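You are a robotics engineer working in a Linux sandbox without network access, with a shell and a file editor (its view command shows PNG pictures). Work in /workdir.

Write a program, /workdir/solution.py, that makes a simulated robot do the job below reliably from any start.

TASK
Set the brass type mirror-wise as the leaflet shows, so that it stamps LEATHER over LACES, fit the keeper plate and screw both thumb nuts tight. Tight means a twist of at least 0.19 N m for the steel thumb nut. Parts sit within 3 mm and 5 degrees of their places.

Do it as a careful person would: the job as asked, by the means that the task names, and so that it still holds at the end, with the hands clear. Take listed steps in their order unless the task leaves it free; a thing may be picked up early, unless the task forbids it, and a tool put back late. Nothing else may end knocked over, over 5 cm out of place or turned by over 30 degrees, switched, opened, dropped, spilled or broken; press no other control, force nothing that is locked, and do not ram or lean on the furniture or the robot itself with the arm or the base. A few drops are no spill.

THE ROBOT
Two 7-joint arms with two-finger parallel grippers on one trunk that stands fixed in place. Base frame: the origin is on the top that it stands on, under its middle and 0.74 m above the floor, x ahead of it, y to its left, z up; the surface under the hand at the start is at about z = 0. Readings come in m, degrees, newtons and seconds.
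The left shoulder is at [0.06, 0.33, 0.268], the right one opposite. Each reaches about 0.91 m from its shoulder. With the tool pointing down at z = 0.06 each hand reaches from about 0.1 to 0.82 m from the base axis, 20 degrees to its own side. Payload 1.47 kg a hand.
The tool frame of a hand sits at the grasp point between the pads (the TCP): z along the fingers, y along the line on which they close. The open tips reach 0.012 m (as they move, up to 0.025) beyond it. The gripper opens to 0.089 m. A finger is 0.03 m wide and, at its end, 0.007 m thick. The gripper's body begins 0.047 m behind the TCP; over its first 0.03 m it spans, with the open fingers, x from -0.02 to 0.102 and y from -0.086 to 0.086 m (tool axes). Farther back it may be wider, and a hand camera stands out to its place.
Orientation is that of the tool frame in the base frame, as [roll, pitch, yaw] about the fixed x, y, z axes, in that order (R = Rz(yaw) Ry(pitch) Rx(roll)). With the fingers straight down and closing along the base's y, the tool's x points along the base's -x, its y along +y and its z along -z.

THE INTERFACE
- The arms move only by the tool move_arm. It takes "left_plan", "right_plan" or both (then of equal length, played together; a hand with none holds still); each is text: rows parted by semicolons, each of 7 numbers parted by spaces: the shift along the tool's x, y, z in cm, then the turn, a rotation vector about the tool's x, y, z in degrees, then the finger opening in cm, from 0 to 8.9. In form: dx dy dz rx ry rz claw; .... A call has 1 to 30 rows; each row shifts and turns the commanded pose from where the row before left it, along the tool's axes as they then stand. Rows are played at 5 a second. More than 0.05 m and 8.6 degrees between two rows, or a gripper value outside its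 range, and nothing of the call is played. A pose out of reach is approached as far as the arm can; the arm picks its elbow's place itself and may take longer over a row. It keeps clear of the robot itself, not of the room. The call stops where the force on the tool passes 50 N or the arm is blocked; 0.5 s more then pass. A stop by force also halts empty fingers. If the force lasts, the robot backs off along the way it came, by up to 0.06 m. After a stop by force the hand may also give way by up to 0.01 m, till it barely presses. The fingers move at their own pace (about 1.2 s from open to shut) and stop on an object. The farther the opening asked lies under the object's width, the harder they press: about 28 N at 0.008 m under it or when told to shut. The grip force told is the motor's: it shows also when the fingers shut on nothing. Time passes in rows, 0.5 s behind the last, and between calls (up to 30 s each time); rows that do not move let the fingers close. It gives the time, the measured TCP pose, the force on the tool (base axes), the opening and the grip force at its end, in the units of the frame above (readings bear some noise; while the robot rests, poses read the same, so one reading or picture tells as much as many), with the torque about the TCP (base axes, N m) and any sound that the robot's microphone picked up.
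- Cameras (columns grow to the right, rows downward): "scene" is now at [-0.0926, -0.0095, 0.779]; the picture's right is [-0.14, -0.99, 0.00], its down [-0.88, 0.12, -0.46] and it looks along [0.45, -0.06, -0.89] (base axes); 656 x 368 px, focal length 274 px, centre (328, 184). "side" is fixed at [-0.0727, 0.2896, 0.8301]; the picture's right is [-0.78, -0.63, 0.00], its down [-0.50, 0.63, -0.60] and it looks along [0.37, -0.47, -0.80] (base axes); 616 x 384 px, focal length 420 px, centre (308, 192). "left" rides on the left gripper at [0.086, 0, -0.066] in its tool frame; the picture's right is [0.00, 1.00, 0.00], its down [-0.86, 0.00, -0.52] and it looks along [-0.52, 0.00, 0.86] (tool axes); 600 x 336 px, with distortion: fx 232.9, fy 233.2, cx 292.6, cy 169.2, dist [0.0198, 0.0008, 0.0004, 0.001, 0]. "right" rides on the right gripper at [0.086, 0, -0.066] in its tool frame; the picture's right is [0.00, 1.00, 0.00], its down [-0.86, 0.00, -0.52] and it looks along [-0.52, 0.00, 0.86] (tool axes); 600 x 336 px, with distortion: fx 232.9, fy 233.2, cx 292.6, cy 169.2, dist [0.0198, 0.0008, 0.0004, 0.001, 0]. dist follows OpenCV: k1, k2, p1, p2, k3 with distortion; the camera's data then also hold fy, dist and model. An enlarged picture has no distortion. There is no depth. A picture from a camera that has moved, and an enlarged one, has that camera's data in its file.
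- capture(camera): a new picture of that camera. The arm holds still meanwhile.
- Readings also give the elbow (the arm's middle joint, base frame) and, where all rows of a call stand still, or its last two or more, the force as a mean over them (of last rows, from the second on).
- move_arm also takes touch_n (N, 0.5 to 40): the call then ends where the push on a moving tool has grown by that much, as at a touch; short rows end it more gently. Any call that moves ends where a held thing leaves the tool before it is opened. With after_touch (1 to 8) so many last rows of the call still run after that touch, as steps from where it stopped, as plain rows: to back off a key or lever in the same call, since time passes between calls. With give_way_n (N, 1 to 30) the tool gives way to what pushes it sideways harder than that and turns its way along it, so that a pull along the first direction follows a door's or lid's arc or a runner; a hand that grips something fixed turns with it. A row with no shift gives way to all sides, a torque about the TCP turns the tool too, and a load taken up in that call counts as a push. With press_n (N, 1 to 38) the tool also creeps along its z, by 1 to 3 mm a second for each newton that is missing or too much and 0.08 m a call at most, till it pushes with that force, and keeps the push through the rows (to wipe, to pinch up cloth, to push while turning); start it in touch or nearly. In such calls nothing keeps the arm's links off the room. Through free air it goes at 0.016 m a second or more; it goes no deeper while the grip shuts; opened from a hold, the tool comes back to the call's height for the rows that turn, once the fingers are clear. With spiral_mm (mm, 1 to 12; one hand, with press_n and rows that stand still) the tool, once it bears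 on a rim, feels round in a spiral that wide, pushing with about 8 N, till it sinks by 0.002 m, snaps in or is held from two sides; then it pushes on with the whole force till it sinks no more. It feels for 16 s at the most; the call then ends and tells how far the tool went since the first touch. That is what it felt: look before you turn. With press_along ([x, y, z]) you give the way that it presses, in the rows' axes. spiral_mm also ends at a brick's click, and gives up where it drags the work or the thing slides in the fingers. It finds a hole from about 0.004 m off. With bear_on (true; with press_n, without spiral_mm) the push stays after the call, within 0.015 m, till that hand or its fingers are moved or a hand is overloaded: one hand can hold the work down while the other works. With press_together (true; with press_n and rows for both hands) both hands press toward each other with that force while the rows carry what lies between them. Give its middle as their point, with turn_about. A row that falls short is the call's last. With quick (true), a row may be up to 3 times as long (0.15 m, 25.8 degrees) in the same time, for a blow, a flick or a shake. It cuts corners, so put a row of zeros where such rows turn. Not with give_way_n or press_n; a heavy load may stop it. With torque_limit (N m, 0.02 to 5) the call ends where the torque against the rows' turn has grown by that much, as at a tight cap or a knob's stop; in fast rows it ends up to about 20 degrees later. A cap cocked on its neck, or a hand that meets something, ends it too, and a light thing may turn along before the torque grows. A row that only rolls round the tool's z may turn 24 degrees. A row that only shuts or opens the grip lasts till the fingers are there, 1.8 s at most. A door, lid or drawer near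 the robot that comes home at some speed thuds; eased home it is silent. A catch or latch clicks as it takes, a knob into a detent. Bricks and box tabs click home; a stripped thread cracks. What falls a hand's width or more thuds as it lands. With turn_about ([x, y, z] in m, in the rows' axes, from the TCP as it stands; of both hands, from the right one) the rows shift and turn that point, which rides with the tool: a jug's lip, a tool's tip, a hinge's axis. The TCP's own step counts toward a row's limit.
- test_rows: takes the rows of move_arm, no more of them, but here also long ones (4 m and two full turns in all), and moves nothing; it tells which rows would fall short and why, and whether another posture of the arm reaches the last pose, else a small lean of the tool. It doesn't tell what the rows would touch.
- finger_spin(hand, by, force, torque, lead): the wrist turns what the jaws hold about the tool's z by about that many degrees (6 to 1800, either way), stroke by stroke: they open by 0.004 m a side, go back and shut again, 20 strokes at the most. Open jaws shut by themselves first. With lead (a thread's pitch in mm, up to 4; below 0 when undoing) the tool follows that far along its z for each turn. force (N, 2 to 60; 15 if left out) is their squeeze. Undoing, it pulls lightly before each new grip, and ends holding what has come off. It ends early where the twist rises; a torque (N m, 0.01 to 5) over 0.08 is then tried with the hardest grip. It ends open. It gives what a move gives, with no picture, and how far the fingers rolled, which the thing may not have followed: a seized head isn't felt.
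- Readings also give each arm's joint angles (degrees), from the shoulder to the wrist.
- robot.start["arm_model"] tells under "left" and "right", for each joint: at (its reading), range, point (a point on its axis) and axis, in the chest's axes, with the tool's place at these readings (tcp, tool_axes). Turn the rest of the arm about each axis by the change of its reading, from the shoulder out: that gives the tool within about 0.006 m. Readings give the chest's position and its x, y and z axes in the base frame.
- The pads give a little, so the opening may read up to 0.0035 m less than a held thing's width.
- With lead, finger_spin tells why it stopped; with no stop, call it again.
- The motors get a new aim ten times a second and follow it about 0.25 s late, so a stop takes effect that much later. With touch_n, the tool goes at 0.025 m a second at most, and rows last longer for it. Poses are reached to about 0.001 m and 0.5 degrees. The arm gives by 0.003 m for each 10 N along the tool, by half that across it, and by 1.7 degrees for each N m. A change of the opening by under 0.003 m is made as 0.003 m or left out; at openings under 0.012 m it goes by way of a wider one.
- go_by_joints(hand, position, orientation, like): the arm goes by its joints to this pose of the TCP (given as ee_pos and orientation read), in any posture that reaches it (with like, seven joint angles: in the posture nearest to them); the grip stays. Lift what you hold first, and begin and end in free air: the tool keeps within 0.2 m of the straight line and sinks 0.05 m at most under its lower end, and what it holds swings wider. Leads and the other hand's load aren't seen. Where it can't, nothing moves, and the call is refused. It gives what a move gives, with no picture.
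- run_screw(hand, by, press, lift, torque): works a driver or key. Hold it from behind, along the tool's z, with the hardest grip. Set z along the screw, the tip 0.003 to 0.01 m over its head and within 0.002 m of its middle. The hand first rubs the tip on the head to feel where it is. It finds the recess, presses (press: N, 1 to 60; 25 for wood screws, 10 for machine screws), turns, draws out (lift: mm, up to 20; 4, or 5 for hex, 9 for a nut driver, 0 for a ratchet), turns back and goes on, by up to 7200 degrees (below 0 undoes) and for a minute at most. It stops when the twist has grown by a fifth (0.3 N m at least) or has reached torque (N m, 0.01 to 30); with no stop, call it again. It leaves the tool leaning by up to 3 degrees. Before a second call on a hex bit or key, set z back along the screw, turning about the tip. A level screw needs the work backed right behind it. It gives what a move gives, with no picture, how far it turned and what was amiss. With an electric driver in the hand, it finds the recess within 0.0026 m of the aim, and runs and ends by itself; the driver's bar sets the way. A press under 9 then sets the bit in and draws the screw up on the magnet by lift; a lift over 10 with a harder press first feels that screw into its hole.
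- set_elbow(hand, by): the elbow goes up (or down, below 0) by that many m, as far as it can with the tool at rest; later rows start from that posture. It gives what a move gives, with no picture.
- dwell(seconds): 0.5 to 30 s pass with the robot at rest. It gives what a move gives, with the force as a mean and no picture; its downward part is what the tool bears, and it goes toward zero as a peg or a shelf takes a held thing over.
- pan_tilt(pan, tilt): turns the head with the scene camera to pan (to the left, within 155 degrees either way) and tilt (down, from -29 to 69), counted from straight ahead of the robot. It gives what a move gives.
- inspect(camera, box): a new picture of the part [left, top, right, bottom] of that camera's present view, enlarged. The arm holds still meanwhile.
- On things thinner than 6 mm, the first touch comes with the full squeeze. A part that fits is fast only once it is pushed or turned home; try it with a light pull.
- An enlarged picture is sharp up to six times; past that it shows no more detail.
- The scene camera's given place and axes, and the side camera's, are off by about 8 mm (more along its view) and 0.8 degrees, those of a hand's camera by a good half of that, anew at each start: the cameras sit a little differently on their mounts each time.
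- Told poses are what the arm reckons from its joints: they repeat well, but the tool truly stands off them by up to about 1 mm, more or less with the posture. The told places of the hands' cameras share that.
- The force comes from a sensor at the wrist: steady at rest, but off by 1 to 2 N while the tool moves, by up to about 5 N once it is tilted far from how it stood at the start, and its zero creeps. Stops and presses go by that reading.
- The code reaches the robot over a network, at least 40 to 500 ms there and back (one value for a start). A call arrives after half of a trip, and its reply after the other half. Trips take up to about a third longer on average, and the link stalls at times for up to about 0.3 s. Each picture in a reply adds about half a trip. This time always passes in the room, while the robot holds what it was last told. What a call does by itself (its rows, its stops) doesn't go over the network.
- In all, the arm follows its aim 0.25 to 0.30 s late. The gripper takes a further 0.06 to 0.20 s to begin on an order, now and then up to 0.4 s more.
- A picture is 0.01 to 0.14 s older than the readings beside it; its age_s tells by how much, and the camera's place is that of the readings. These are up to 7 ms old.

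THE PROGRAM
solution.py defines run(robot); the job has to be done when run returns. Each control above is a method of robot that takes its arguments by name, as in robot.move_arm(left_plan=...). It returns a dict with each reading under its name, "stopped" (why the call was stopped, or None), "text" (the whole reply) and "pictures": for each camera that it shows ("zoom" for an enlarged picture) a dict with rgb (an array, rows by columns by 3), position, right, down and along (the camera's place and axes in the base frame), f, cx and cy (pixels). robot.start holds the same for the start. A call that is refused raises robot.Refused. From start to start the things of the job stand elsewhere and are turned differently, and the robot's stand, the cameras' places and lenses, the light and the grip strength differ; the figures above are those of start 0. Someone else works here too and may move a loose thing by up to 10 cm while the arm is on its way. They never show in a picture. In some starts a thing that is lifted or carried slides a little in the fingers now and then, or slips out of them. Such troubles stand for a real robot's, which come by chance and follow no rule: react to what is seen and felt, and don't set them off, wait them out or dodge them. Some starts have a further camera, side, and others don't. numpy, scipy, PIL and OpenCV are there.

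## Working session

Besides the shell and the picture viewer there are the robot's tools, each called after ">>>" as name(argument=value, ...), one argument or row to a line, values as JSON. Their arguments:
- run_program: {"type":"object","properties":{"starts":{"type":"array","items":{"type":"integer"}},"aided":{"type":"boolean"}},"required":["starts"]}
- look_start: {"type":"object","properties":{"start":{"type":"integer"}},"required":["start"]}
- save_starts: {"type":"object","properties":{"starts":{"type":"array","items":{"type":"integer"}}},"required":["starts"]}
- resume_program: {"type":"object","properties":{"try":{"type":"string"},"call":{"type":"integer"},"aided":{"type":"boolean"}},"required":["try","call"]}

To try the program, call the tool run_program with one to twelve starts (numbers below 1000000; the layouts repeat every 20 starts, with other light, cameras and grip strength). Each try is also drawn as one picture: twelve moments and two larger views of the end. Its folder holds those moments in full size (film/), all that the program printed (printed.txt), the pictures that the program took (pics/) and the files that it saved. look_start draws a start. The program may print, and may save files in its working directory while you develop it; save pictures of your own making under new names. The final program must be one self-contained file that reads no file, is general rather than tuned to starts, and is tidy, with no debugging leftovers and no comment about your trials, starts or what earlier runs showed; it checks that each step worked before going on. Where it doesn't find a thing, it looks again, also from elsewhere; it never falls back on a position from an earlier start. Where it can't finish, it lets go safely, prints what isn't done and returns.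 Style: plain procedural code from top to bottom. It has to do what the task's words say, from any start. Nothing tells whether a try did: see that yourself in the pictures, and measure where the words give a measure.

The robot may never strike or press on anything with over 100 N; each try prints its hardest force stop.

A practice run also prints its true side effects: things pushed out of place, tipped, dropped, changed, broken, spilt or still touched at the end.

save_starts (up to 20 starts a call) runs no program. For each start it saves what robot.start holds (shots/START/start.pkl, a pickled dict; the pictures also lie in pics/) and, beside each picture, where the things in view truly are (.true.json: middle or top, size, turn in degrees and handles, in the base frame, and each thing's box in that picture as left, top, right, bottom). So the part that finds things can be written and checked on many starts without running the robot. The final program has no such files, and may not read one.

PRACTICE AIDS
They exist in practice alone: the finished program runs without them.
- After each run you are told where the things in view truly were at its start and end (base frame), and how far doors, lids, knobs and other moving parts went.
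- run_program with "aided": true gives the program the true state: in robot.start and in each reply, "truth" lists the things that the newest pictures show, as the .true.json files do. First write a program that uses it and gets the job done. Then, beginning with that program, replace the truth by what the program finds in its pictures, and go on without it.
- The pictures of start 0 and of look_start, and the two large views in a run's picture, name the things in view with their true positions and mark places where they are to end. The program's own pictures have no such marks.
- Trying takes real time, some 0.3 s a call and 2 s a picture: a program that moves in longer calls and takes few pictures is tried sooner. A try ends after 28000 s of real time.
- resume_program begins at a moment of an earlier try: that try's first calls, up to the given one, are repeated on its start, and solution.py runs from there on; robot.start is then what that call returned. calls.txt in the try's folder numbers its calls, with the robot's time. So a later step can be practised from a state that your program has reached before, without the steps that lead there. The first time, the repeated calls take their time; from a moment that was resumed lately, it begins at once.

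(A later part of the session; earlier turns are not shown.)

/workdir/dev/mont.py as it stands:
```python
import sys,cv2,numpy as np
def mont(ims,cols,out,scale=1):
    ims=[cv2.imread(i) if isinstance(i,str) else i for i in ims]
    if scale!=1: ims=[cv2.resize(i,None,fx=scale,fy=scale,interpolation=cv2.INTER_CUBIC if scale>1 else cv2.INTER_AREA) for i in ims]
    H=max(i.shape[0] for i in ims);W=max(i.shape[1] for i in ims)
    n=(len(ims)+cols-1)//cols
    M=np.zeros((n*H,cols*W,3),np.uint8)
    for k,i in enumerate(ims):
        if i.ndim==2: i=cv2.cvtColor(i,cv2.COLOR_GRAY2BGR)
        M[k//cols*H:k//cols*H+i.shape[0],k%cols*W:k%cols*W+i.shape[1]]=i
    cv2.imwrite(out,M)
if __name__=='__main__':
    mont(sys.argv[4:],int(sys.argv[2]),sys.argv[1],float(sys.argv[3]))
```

View /workdir/tmp/a.png

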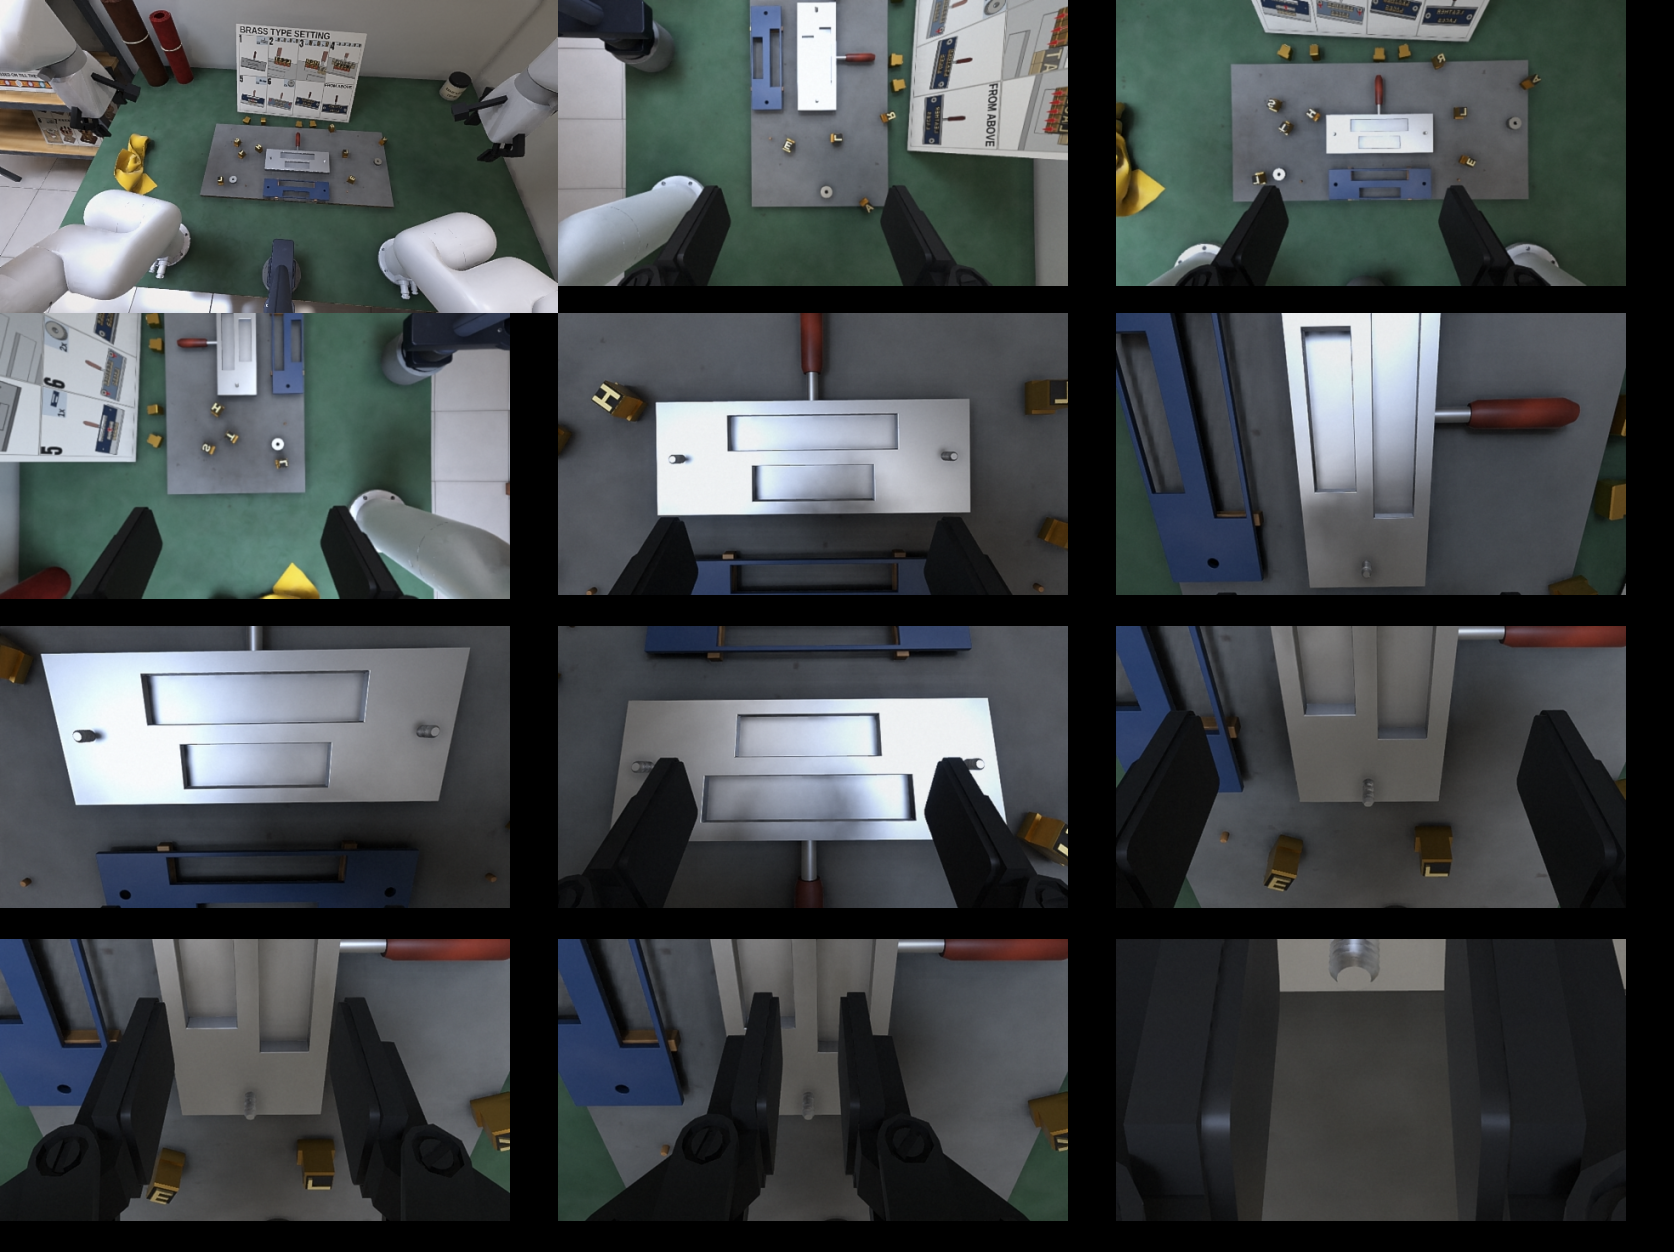

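```bash
cd /workdir; cat > dev/vis0.py <<'EOF'
import numpy as np, cv2, pickle
from scipy.spatial.transform import Rotation as Rot
from scipy.optimize import least_squares
def pose(p=(0,0,0),R=np.eye(3)):
    T=np.eye(4);T[:3,:3]=R;T[:3,3]=p;return T
def nudge(v): return pose(v[:3],Rot.from_rotvec(v[3:6]).as_matrix())
def apply(T,P): return np.asarray(P)@T[:3,:3].T+T[:3,3]
def mkview(pic):
    R=Rot.from_matrix(np.column_stack([pic['right'],pic['down'],pic['along']])).as_matrix()
    K=np.array([[pic['f'],0,pic['cx']],[0,pic.get('fy',pic['f']),pic['cy']],[0,0,1]])
    rgb=pic['rgb']
    if 'dist' in pic: rgb=cv2.undistort(rgb,K,np.array(pic['dist'],float))
    return dict(T=pose(pic['position'],R),K=K,rgb=rgb,gray=cv2.GaussianBlur(rgb.astype(np.float32).mean(2),(0,0),0.8))
def proj(v,P,T=None):
    T=v['T'] if T is None else T
    q=(P-T[:3,3])@T[:3,:3]
    return q[...,:2]/q[...,2:]*[v['K'][0,0],v['K'][1,1]]+v['K'][:2,2]
def rect(x0,x1,y0,y1,z,step=0.002,trim=0.002):
    c=np.array([[x0,y0,z],[x1,y0,z],[x1,y1,z],[x0,y1,z]]);P=[];D=[]
    for a,b in zip(c,np.roll(c,-1,0)):
        L=np.linalg.norm(b-a);d=(b-a)/L
        for t in np.linspace(trim,L-trim,max(2,int(L/step))): P.append(a+d*t);D.append(d)
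    return np.array(P),np.array(D)
def search(v,T,P,D,reach,pol=0):
    u=proj(v,P,T);t=proj(v,P+D*1e-4,T)-u;t/=np.linalg.norm(t,axis=1)[:,None];n=t[:,::-1]*[-1,1]
    s=np.arange(-reach-1,reach+1.01,0.5)
    g=0
    for k in (-2,0,2):
        q=(u[:,None]+n[:,None]*s[:,None]+k*t[:,None]).astype(np.float32)
        g=g+cv2.remap(v['gray'],q[...,0],q[...,1],cv2.INTER_CUBIC,borderMode=cv2.BORDER_REPLICATE)/3
    d=g[:,2:]-g[:,:-2]; d=np.abs(d) if pol==0 else d*pol; s=s[1:-1]
    i=np.clip(d.argmax(1),1,len(s)-2);r=np.arange(len(P));a,b,c=d[r,i-1],d[r,i],d[r,i+1]
    off=s[i]+0.25*(a-c)/np.minimum(a-2*b+c,-1e-6)
    H,W=v['gray'].shape
    ok=(b>2.5)&(b>=a)&(b>=c)&(u[:,0]>reach+3)&(u[:,0]<W-reach-4)&(u[:,1]>reach+3)&(u[:,1]<H-reach-4)
    return u+n*off[:,None],n,ok
def rectify(v,T,x0,x1,y0,y1,res,CT=None):
    X,Y=np.meshgrid(np.arange(x0,x1,res),np.arange(y0,y1,res),indexing='ij')
    q=proj(v,apply(T,np.stack([X,Y,0*X],-1)),CT).astype(np.float32)
    return cv2.remap(v['rgb'],q[...,0],q[...,1],cv2.INTER_CUBIC)
def calib(views,H0,dims=False):
    P,D=rect(-.038,.038,-.105,.105,0)
    x=np.zeros(14)
    def un(x): return nudge(x[:6]),H0@nudge(x[6:12]),P*[1+x[12],1,1]
    for reach in (25,12,5,3):
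        C,H,Pp=un(x);obs=[]
        for v in views:
            q,n,ok=search(v,v['T']@C,apply(H,Pp),D@H[:3,:3].T,reach,-1);obs.append((q,n,ok))
        def res(x,split=False):
            C,H,Pp=un(x);r=[((proj(v,apply(H,Pp[ok]),v['T']@C)-q[ok])*n[ok]).sum(1) for v,(q,n,ok) in zip(views,obs)]
            if split: return r
            return np.concatenate(r+[x[:3]/0.01,x[3:6]/0.02,x[12:]*(1 if dims else 1e5)])
        x=least_squares(res,x,loss='cauchy',f_scale=reach/5,x_scale=0.001).x
    return x,un(x)[:2],res(x,True)
def refit(v,C,H):
    P,D=rect(-.038,.038,-.105,.105,0)
    x=np.zeros(6)
    for reach in (5,3,2):
        G=H@nudge(x)
        q,n,ok=search(v,v['T']@C,apply(G,P),D@G[:3,:3].T,reach,-1)
        f=lambda x:np.r_[((proj(v,apply(H@nudge(x),P[ok]),v['T']@C)-q[ok])*n[ok]).sum(1),x[:3]/0.003,x[3:]/0.005]
        x=least_squares(f,x,loss='cauchy',f_scale=0.3,x_scale=0.001).x
    return x,np.median(np.abs(f(x)))
EOF
cat > dev/cal0.py <<'EOF'
import sys;sys.path.insert(0,'dev')
from vis0 import *
from mont import mont
np.set_printoptions(precision=2,suppress=True,linewidth=200)
out=[]
for s in (0,1,3,10):
    L,T=pickle.load(open(f'runs/005_start{s}/log.pkl','rb'))
    t=[t for t in T if t['name']=='type holder'][0]
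    H0=pose(t['centre'],Rot.from_euler('z',t['yaw']+90,degrees=True).as_matrix())@pose([-.0365,0,0.001])
    for h in ('right','left'):
        V=[mkview(l[3]) for l in L if l[0]=='pic' and l[1]==h and l[2]=='cal']
        x,(C,H),r=calib(V,H0,True)
        print(s,h,'cam',x[:3]*1000,np.degrees(x[3:6]),'H',x[6:9]*1000,np.degrees(x[9:12]),'w',round(76*(1+x[12]),2),np.array([np.median(np.abs(a)) for a in r]))
        if s==0:
            for v in V:
                y,e=refit(v,C,H);print('     ',y[:3]*1000,np.degrees(y[3:]),round(e,2))
        pickle.dump((C,H),open(f'tmp/cal_{s}_{h}.pkl','wb'))
EOF
python3 dev/cal0.py
```

```text
0 right cam [-0.06  2.04 -3.56] [-0.04 -0.32  0.05] H [-2.56 -0.45 -0.34] [ 0.08 -0.03  0.01] w 75.96 [0.17 0.07 0.09 0.13 0.23 0.13 0.1 ]
      [-0.13 -0.18  0.02] [ 0.12 -0.01  0.04] 0.04
      [-0.04  0.   -0.22] [ 0.12 -0.    0.02] 0.07
      [-0.02 -0.06 -0.16] [ 0.1  -0.04 -0.01] 0.04
      [-0.01  0.08  0.17] [-0.03  0.06  0.01] 0.05
      [0.07 0.22 0.09] [-0.22  0.03 -0.04] 0.07
      [ 0.07 -0.   -0.16] [-0.02  0.02 -0.  ] 0.07
      [-0.06  0.06 -0.07] [-0.04  0.06  0.01] 0.05
0 left cam [-1.84  1.9  -3.23] [-0.17 -0.04 -0.43] H [-2.84  0.02 -0.06] [0.1  0.01 0.1 ] w 75.94 [0.37 0.13 0.33 0.25 0.18 0.1  0.18]
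      [-0.26 -0.11  0.14] [ 0.02  0.02 -0.  ] 0.07
      [ 0.08 -0.   -0.08] [-0.13 -0.    0.03] 0.05
      [0.13 0.05 0.02] [-0.16 -0.07 -0.03] 0.05
      [ 0.15 -0.26 -0.23] [ 0.12  0.05 -0.05] 0.04
      [-0.02  0.02  0.25] [-0.04 -0.02 -0.02] 0.07
      [-0.03  0.14 -0.22] [-0.05  0.05  0.01] 0.07
      [-0.09  0.05 -0.17] [-0.    0.05  0.06] 0.06
1 right cam [-1.46  1.07 -4.21] [-0.08  0.3   0.21] H [-3.16 -0.4  -1.15] [0.08 0.06 0.23] w 75.93 [0.09 0.34 0.12 0.08 0.11 0.05 0.15]
1 left cam [  1.44   2.48 -10.12] [ 0.4  -0.29  0.5 ] H [-4.    0.35 -0.39] [0.05 0.18 0.02] w 75.92 [0.78 0.3  0.05 0.09 0.16 0.1  0.27]
3 right cam [0.43 0.38 0.35] [ 0.49 -0.37 -0.3 ] H [-2.1  -0.8  -0.93] [-0.15  0.03 -0.08] w 75.97 [0.14 0.69 0.11 0.06 0.15 0.21 0.2 ]
3 left cam [4.76 2.93 1.3 ] [ 0.6  -0.24 -0.05] H [-1.95 -0.38 -0.04] [-0.14  0.12 -0.09] w 75.87 [0.22 0.05 0.16 0.14 0.26 0.2  0.14]
10 right cam [ 2.09 -0.24 -1.13] [-0.02 -0.22 -0.08] H [-1.3   0.88 -1.25] [ 0.05 -0.2  -0.25] w 75.88 [0.2  0.27 0.14 0.29 0.1  0.11 0.07]
10 left cam [ 3.39 -2.03  4.37] [0.32 0.5  0.19] H [-1.34  0.89 -0.26] [ 0.02 -0.   -0.47] w 75.94 [0.28 0.12 0.15 0.09 0.2  0.09 0.19]
```

```bash
cd /workdir; cat > dev/meas0.py <<'EOF'
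import sys;sys.path.insert(0,'dev')
from vis0 import *
from mont import mont
import json
from scipy.signal import find_peaks
np.set_printoptions(precision=2,suppress=True,linewidth=200)
def load(run,n):
    d=json.load(open(f'runs/{run}/pics/{n}.json')); d={k:np.array(v) if isinstance(v,list) else v for k,v in d.items()}
    d['rgb']=cv2.imread(f'runs/{run}/pics/{n}.png')[...,::-1].copy(); return mkview(d)
def prof(v,T,a,b,side,CT,thr=0.25):
    a,b,side=map(lambda q:np.array(q)/1000,(a,b,side))
    t=np.linspace(0,1,int(np.linalg.norm(b-a)/0.00002))
    P=a+(b-a)*t[None,:,None]+side*np.linspace(-1,1,15)[:,None,None]
    q=proj(v,apply(T,P),CT).astype(np.float32)
    g=cv2.remap(v['rgb'].astype(np.float32),q[...,0],q[...,1],cv2.INTER_CUBIC).mean(0)
    from scipy.ndimage import gaussian_filter1d as gf
    d=gf(g,4,axis=0,order=1)*50; m=np.linalg.norm(d,axis=1)/1.73
    i,_=find_peaks(m,height=12,prominence=8)
    k=np.argmax(np.abs(b-a))
    return [(round(float((a+(b-a)*t[j])[k]*1000),2),int(np.sign(d[j].sum())*m[j])) for j in i]
if __name__=='__main__':
    C,H=pickle.load(open('tmp/cal_0_right.pkl','rb'))
    import glob
    N=sorted(f.split('/')[-1][:-4] for f in glob.glob('runs/003_start0/pics/*zoom.png'))
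    V=[load('003_start0',n) for n in N[:10]]
    v=V[0];CT=v['T']@C
    G=H@nudge(refit(v,C,H)[0])
    print('x prof',prof(v,G,[-42,0,0],[42,0,0],[0,30,0],CT))
    print('y long',prof(v,G,[17,-110,0],[17,110,0],[8,0,0],CT))
    print('y short',prof(v,G,[-17,-110,0],[-17,110,0],[8,0,0],CT))
    v=V[1];CT=v['T']@C
    print('x prof',prof(v,G,[-32,0,0],[40,0,0],[0,30,0],CT))
    print('y long',prof(v,G,[17,-62,0],[17,62,0],[8,0,0],CT))
    print('y short',prof(v,G,[-17,-62,0],[-17,62,0],[8,0,0],CT))
    for v,s in ((V[2],-1),(V[3],1)):
        CT=v['T']@C
        print('stud y',prof(v,H,[0,s*80,13],[0,s*96,13],[.3,0,0],CT),'x',prof(v,H,[-6,s*88,13],[6,s*88,13],[0,.3,0],CT))
    for v in V[4:6]:
        CT=v['T']@C;G=H@pose([-0.1,0,-0.004])
        print('plate x',prof(v,G,[-36,0,0],[36,0,0],[0,30,0],CT))
        print('plate y long',prof(v,G,[17,-108,0],[17,108,0],[6,0,0],CT))
        print('plate y short',prof(v,G,[-17,-108,0],[-17,108,0],[6,0,0],CT))
        print('plate y mid',prof(v,G,[0,-108,0],[0,108,0],[.5,0,0],CT))
    v=V[7];CT=v['T']@C
    print('nut',prof(v,pose([0.361,-0.305,0.024]),[0,-16,0],[0,16,0],[.5,0,0],CT),prof(v,pose([0.361,-0.305,0.024]),[-16,0,0],[16,0,0],[0,.5,0],CT))
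    out=[]
    for s in (0,1,3,10):
        L,T=pickle.load(open(f'runs/005_start{s}/log.pkl','rb'))
        C,H=pickle.load(open(f'tmp/cal_{s}_right.pkl','rb'))
        v=[mkview(l[3]) for l in L if l[0]=='pic' and l[2]=='survey'][1];CT=v['T']@C
        print(s,'board x',prof(v,H,[-160,-130,-16],[260,-130,-16],[0,10,0],CT),'y',prof(v,H,[-50,-400,-16],[-50,400,-16],[5,0,0],CT))
        for y in (-150,0,150): print('   leaflet',prof(v,H,[170,y,-30],[260,y,-30],[0,5,0],CT))
        im=rectify(v,H@pose([0,0,-0.03]),-0.2,0.3,-0.5,0.5,0.0015,CT)[::-1,::-1,::-1]
        out.append(im)
    mont(out,2,'tmp/a.png')
EOF
python3 dev/meas0.py
```

```text
x prof [(-38.86, -19), (-38.02, 204), (-36.94, -12), (-29.34, -198), (-27.96, 66), (-26.22, 47), (-6.29, 12), (-5.75, -88), (-4.91, 86), (3.83, 15), (4.61, -166), (5.43, 36), (6.79, 43), (27.84, -102), (28.78, 107), (29.56, -21), (38.06, -149), (38.82, 26)]
y long [(-105.8, -15), (-104.94, 76), (-104.3, -14), (-57.74, 94), (-56.8, -156), (-55.9, 12), (-54.87, 27), (51.77, -47), (52.21, -50), (52.67, -57), (53.11, -67), (53.53, -65), (53.95, -52), (54.43, -42), (56.32, -18), (57.46, 220), (58.22, -19), (105.04, -232), (105.84, 34)]
y short [(-105.02, 59), (-41.65, 96), (-40.73, -154), (-39.85, 21), (36.49, -58), (36.91, -65), (37.35, -64), (37.81, -74), (38.21, -72), (40.13, -28), (40.91, 231), (105.04, -223), (105.82, 30)]
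x prof [(-30.54, 16), (-29.98, -315), (-27.24, 91), (-6.31, 20), (-5.87, -272), (-5.49, 275), (-5.09, -28), (3.63, 25), (4.15, -275), (5.81, 70), (27.38, -165), (28.44, 176), (28.8, -14), (37.0, 24), (37.52, -245), (38.02, 21), (38.64, 14)]
y long [(-58.54, -12), (-58.08, 272), (-57.6, -340), (-57.12, 43), (-55.38, 45), (52.4, -90), (54.4, -39), (56.96, 378)]
y short [(-41.83, 265), (-41.41, -326), (-41.03, 56), (-39.75, 38), (-38.17, 13), (36.95, -108), (40.77, 359)]
stud y [(-80.48, 17), (-81.36, -14), (-83.72, -15), (-84.43, -258), (-85.43, 288), (-85.73, -12), (-86.23, -14), (-86.91, -12), (-89.11, 13), (-89.41, -383), (-90.39, 33), (-90.93, 21), (-91.59, 32), (-92.92, 26), (-93.94, 21), (-94.5, 20)] x [(-5.08, -12), (-3.12, -375), (-2.21, 364), (1.35, 21), (1.67, -405), (2.03, 32), (2.71, -56), (3.24, 94), (5.16, 19)]
stud y [(81.72, -25), (82.2, -17), (83.12, -29), (84.05, -46), (84.59, -59), (85.05, -46), (85.59, 25), (86.03, -22), (86.59, 567), (86.91, -19), (87.99, 15), (88.29, -12), (90.01, -17), (90.31, 38), (90.63, -512), (91.53, 476), (93.7, -13), (94.46, 14), (94.96, 14), (95.62, 12)] x [(-5.82, -13), (-3.28, 17), (-2.93, -556), (-2.59, 17), (-2.01, 521), (-1.61, -24), (0.09, -12), (0.63, -12), (1.87, -507), (2.19, 31), (2.95, 144), (3.66, 75), (4.98, 17)]
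plate x [(-33.12, 55), (-30.94, 18), (-30.2, -69), (-29.46, 68), (-27.4, -92), (-23.17, 42), (-20.93, 12), (-7.52, -31), (-6.88, 52), (6.86, -81), (9.13, 30), (25.59, 21), (26.25, -88), (27.06, 80), (29.26, -45), (30.16, 26), (32.54, 15)]
plate y long [(-101.76, -21), (-57.69, 25), (-57.11, -74), (-56.11, 76), (-55.55, 62), (-54.75, -88), (-53.93, 18), (50.81, -17), (55.71, 28), (56.73, -45), (57.87, 120), (59.03, -12), (102.06, -39)]
plate y short [(-103.44, -14), (-101.7, 19), (-41.69, 54), (-41.07, -104), (33.71, -14), (35.43, -21), (42.03, 133), (42.81, -14), (101.88, -67)]
plate y mid [(-103.52, -17), (-101.72, -21), (-92.26, 31), (-91.48, -90), (-90.12, 26), (-86.22, -13), (-84.04, 77), (23.74, -12), (83.5, 16), (84.66, -183), (90.24, 18), (92.14, 163), (93.3, -15), (102.12, -54)]
plate x [(-33.1, 107), (-30.54, 25), (-30.12, -158), (-29.64, 112), (-27.36, -139), (-26.85, 43), (-26.49, -31), (-23.71, 35), (-18.61, -13), (-7.38, -86), (-6.96, 122), (-6.48, -14), (6.6, -98), (8.54, 34), (10.49, 17), (25.01, -13), (26.29, -128), (26.95, 134), (27.42, -33), (29.42, -94), (29.84, 58), (30.78, 15), (31.74, 20)]
plate y long [(-72.61, -31), (-72.29, 332), (-71.97, -27), (-57.59, 97), (-57.19, -143), (-56.09, 80), (-55.29, 90), (-54.61, -101), (-52.77, -22), (-51.79, 17), (50.97, -17), (53.45, 33), (55.31, 51), (56.75, -82), (58.19, 165), (69.57, 53), (69.89, -556), (70.21, 51)]
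plate y short [(-72.53, -33), (-72.21, 360), (-71.91, -32), (-41.55, 105), (-41.05, -182), (-40.55, 36), (35.81, -21), (40.89, 51), (42.01, 201), (42.65, -13), (69.61, 61), (69.93, -657), (70.25, 60)]
plate y mid [(-72.57, -34), (-72.25, 361), (-71.93, -31), (-65.33, 12), (-64.23, -12), (-57.29, 14), (-47.79, 12), (3.02, -12), (14.12, 12), (53.17, 14), (55.05, 12), (69.59, 46), (69.91, -595), (70.23, 55)]
nut [(-15.34, -22), (-12.72, 127), (-12.34, -25), (-12.02, 241), (-11.64, -12), (-11.4, 22), (-4.17, -142), (-3.89, 17), (-3.47, -209), (-2.23, -14), (-1.63, -14), (-1.07, -18), (2.97, 278), (3.57, 156), (5.41, 14), (10.02, 12), (11.12, 24), (11.42, -305), (12.14, 16), (12.84, 12), (13.8, 15), (14.54, 13)] [(-12.46, -37), (-11.74, 342), (-11.44, -24), (-8.06, -13), (-3.89, -242), (-3.61, 17), (-3.29, -219), (-1.51, 14), (3.17, 230), (3.79, 155), (7.27, -13), (11.66, -217), (12.04, 15), (12.36, -35), (13.34, 32), (15.38, 15)]Traceback (most recent call last):
  File "/workdir/dev/meas0.py", line 51, in <module>
    print(s,'board x',prof(v,H,[-160,-130,-16],[260,-130,-16],[0,10,0],CT),'y',prof(v,H,[-50,-400,-16],[-50,400,-16],[5,0,0],CT))
                                                                               ~~~~^^^^^^^^^^^^^^^^^^^^^^^^^^^^^^^^^^^^^^^^^^^^^
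  File "/workdir/dev/meas0.py", line 15, in prof
    g=cv2.remap(v['rgb'].astype(np.float32),q[...,0],q[...,1],cv2.INTER_CUBIC).mean(0)
      ~~~~~~~~~^^^^^^^^^^^^^^^^^^^^^^^^^^^^^^^^^^^^^^^^^^^^^^^^^^^^^^^^^^^^^^^
cv2.error: OpenCV(4.12.0) /io/opencv/modules/imgproc/src/imgwarp.cpp:1713: error: (-215:Assertion failed) dst.cols < SHRT_MAX && dst.rows < SHRT_MAX && src.cols < SHRT_MAX && src.rows < SHRT_MAX in function 'remap'
```

View /workdir/tmp/a.png

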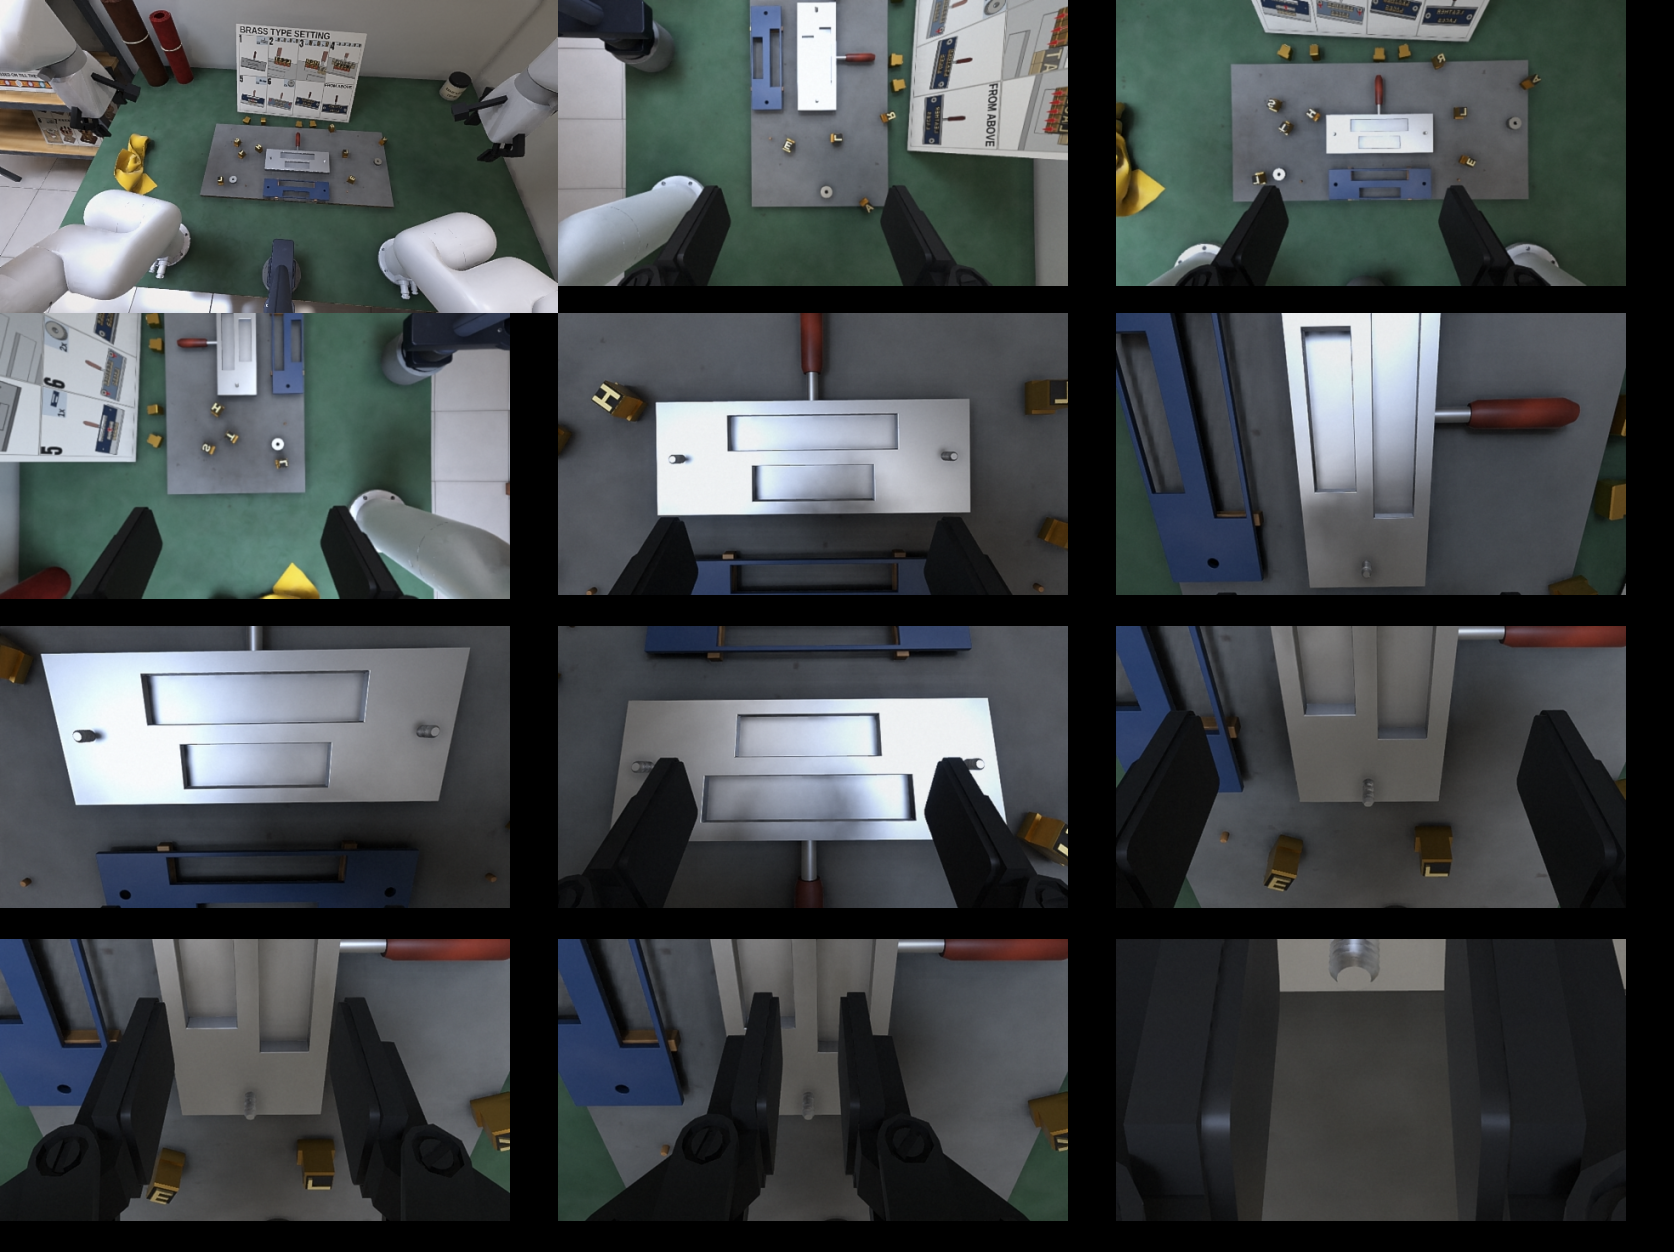

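```bash
cd /workdir
cat > dev/meas1.py <<'EOF'
import sys;sys.path.insert(0,'dev')
from meas0 import *
import meas0
def prof2(v,T,a,b,side,CT):
    a,b,side=map(lambda q:np.array(q)/1000,(a,b,side))
    t=np.linspace(0,1,int(np.linalg.norm(b-a)/0.0002))
    P=a+(b-a)*t[None,:,None]+side*np.linspace(-1,1,15)[:,None,None]
    q=proj(v,apply(T,P),CT).astype(np.float32)
    g=cv2.remap(v['rgb'].astype(np.float32),q[...,0],q[...,1],cv2.INTER_CUBIC).mean(0)
    from scipy.ndimage import gaussian_filter1d as gf
    m=np.linalg.norm(gf(g,5,axis=0,order=1)*5,axis=1)
    i,_=find_peaks(m,height=7,prominence=5);k=np.argmax(np.abs(b-a))
    return [round(float((a+(b-a)*t[j])[k]*1000),1) for j in i]
out=[]
for s in (0,1,3,10):
    L,T=pickle.load(open(f'runs/005_start{s}/log.pkl','rb'))
    C,H=pickle.load(open(f'tmp/cal_{s}_right.pkl','rb'))
    v=[mkview(l[3]) for l in L if l[0]=='pic' and l[2]=='survey'][1];CT=v['T']@C
    print(s,'board x',prof2(v,H,[-160,-125,-16],[170,-125,-16],[0,5,0],CT),'y',prof2(v,H,[-50,-400,-16],[-50,400,-16],[5,0,0],CT))
    print('   leaflet',[prof2(v,H,[180,y,-30],[260,y,-30],[0,5,0],CT)[:2] for y in (-120,0,120)],prof2(v,H,[225,-300,-30],[225,300,-30],[1,0,0],CT)[::1][:1])
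    im=rectify(v,H@pose([0,0,-0.03]),-0.2,0.3,-0.5,0.5,0.002,CT)[::-1,::-1,::-1]
    out.append(im)
mont(out,2,'tmp/a.png')
# block edges seen in the oblique and the plumb views
C,H=pickle.load(open('tmp/cal_0_right.pkl','rb'))
v=load('003_start0',sorted(f.split('/')[-1][:-4] for f in __import__('glob').glob('runs/003_start0/pics/*zoom.png'))[8]);CT=v['T']@C
B=pose([0.357,-0.196,0.014],Rot.from_euler('z',64,degrees=True).as_matrix())
for z in (8,23.5): print(z,'y',[a for a,b in prof(v,B,[4,-14,z],[4,14,z],[.5,0,0],CT) if abs(b)>60],'x',[a for a,b in prof(v,B,[-12,4,z],[12,4,z],[0,.5,0],CT) if abs(b)>60])
EOF
python3 dev/meas1.py
```

```text
0 board x [146.0] y [-300.0, -218.4, -213.8, -209.0, -169.1, -143.1, 209.6, 236.4, 257.6, 273.4, 300.8]
   leaflet [[226.9, 231.9], [219.1], [210.7, 234.5]] [-86.3]
1 board x [-135.6, -93.2, -89.2, -84.8, -81.2, -72.1, 145.2, 159.4, 168.6] y [-299.6, -272.0, -245.2, 105.1, 129.9, 300.4]
   leaflet [[232.5, 237.5], [225.7], [218.5, 223.3]] [1.6]
3 board x [-134.6, 145.0] y [-299.2, -178.1, -163.5, 155.9, 170.3, 300.2]
   leaflet [[230.7, 239.7], [222.7], [209.5, 214.9]] [-34.6]
10 board x [-134.0, 133.6, 145.0, 151.4, 154.6, 157.6, 161.4] y [-300.4, -184.9, -180.9, -168.3, 300.6]
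   leaflet [[196.6, 202.3], [182.8, 203.1], [185.0, 209.9]] [-206.1]
8 y [-11.68, -8.92, -8.66, -7.56, 7.42, 8.52, 8.78, 9.66, 11.44] x [-8.88, -8.46, -8.2, -6.08, -2.77, 3.47, 6.62, 7.9, 8.14, 8.5]
23.5 y [-10.74, -8.22, -7.98, -6.97, 6.71, 7.72, 7.96, 8.76, 10.38] x [-8.16, -7.78, -7.54, -5.49, -2.43, 3.13, 5.99, 7.16, 7.4, 7.72]
```

View /workdir/tmp/a.png

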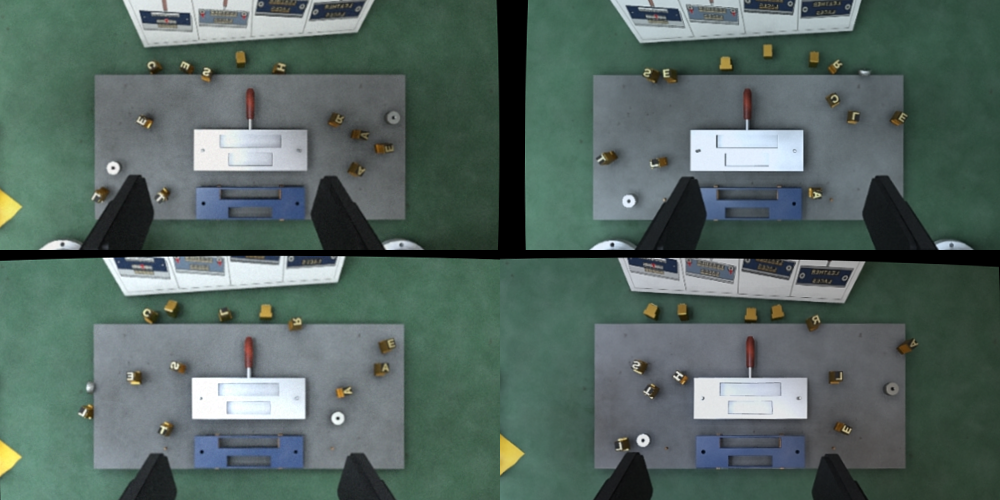

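```bash
cd /workdir
cat > solution.py <<'EOF'
import numpy as np, cv2, pickle
from scipy.spatial.transform import Rotation as Rot
LOG=[]
def rot(rpy): return Rot.from_euler('xyz', rpy, degrees=True).as_matrix()
def down(yaw=0, tilt=0):
    return Rot.from_euler('z', yaw, degrees=True).as_matrix() @ np.diag([-1.,1,-1]) @ Rot.from_euler('y', tilt, degrees=True).as_matrix()
class S: pass
def go(h,p,yaw,tilt=0,g=8.9,still=1,**kw):
    p0=np.array(S.r[h+'_ee_pos']);Rc=rot(S.r[h+'_orientation']);y0,t0=S.yt[h]; p=np.array(p,float)
    n=int(max(1,np.ceil(np.linalg.norm(p-p0)/0.045),np.ceil(np.hypot(yaw-y0,tilt-t0)/7.5)))
    rs=[]
    for i in range(1,n+1):
        Rn=down(y0+(yaw-y0)*i/n,t0+(tilt-t0)*i/n)
        rs.append(' '.join(f'{v:.4f}' for v in [*(Rc.T@(p-p0)/n*100),*Rot.from_matrix(Rc.T@Rn).as_rotvec(degrees=True),g])); Rc=Rn
    rs+=[f'0 0 0 0 0 0 {g}']*still
    for i in range(0,len(rs),30):
        S.r=S.robot.move_arm(**{h+'_plan':';'.join(rs[i:i+30])},**kw)
        LOG.append(('move',h,{k:v for k,v in S.r.items() if k not in ('pictures','truth')},(p,yaw,tilt)))
        if 'out of reach' in S.r['text'] or (S.r['stopped'] and not kw): raise RuntimeError(S.r['text'])
    S.yt[h]=(yaw,tilt)
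CAM=np.array([0.086,0,-0.066])
def camat(h,c,yaw,tilt):
    go(h,np.array(c)-down(yaw,tilt)@CAM,yaw,tilt)
def shot(h,tag,box=None):
    r=S.robot.inspect(camera=h,box=[int(round(b)) for b in box]) if box is not None else S.robot.capture(camera=h)
    pic=dict(r['pictures']['zoom' if box is not None else h]); full=dict(pic)
    pic['rgb']=cv2.imencode('.png',pic['rgb'])[1]
    LOG.append(('pic',h,tag,pic,r.get('truth')))
    return full
def project(pic,P):
    d=np.asarray(P,float)-pic['position']; z=d@pic['along']
    return np.stack([pic['cx']+pic['f']*(d@pic['right'])/z,pic['cy']+pic.get('fy',pic['f'])*(d@pic['down'])/z],-1)
def zoomat(h,pic,P,w,tag):
    u,v=project(pic,P);H,W=pic['rgb'].shape[:2];hh=w*H/W
    u=np.clip(u,w/2,W-w/2);v=np.clip(v,hh/2,H-hh/2)
    return shot(h,tag,[u-w/2,v-hh/2,u+w/2,v+hh/2])
def handpic(h):
    R=rot(S.r[h+'_orientation']);s=S.robot.start;R0=rot(s[h+'_orientation']);p=dict(s['pictures'][h])
    p['position']=np.array(S.r[h+'_ee_pos'])+R@R0.T@(p['position']-s[h+'_ee_pos'])
    for k in ('right','down','along'): p[k]=R@R0.T@p[k]
    return p
def run(robot):
    S.robot=robot;S.r=robot.start;S.yt={'left':(0,0),'right':(0,0)}
    T=robot.start['truth']; T=T['things'] if isinstance(T,dict) else T
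    H=np.array([t for t in T if t['name']=='type holder'][0]['centre'])-[0.039,0,0]
    try:
        go('left',[0.28,0.45,0.33],90); go('right',[0.28,-0.45,0.33],-90)
        S.r=robot.pan_tilt(pan=0,tilt=62)
        pic=shot('scene','scene')
        zoomat('scene',pic,[0.36,0,0],pic['f']*1.3,'wide')
        for y in (-0.22,0.22): zoomat('scene',pic,H+[0.02,y,-0.02],pic['f']*0.85,'tile')
        for h,s in (('right',-1),('left',1)):
            go(h,[0.3,s*0.2,0.25],s*90)
            for yaw,tilt,z in ((90,12,0.2),(0,15,0.2),(180,15,0.2),(270,12,0.2)):
                camat(h,[H[0],H[1],z],s*yaw,tilt)
                shot(h,'cal',[97,0,489,220])
            if h=='right':
                for k in range(4):
                    p=H+[0.01*k,0.005*k,0.1]
                    for i in range(4):
                        go(h,p,-270,0,8.9,i%1)
                        LOG.append(('settle',k,i,np.round((np.array(S.r[h+'_ee_pos'])-p)*1000,1),Rot.from_matrix(down(-270).T@rot(S.r[h+'_orientation'])).as_rotvec(degrees=True).round(2)))
            mine=sorted([t for t in T if ('block' in t['name'] or 'nut' in t['name']) and (t['centre'][1]-H[1])*s>0],key=lambda t:t['centre'][0])
            for t in mine:
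                c=np.array(t['centre']);yaw=s*180 if c[0]>0.3 else s*90
                R=down(yaw)
                for back,side in ((0.02,0.11),(0.02,0),(0.02,-0.11)) if c[0]>0.3 else ((0.02,0.1*s),(0.02,0),(0.11,0)):
                    try:
                        camat(h,[*(c+R@[back,side,0])[:2],0.2],yaw,0)
                        zoomat(h,handpic(h),c,150,('look',t['name'],tuple(c)))
                    except RuntimeError as e:
                        LOG.append(('fail',str(e),c,yaw)); print('short',c,yaw,back,side)
            go(h,[0.3,s*0.25,0.25],s*90); go(h,[0.28,s*0.45,0.33],s*90)
    finally:
        pickle.dump((LOG,T),open('log.pkl','wb'))
EOF
```

```text
(no output)
```

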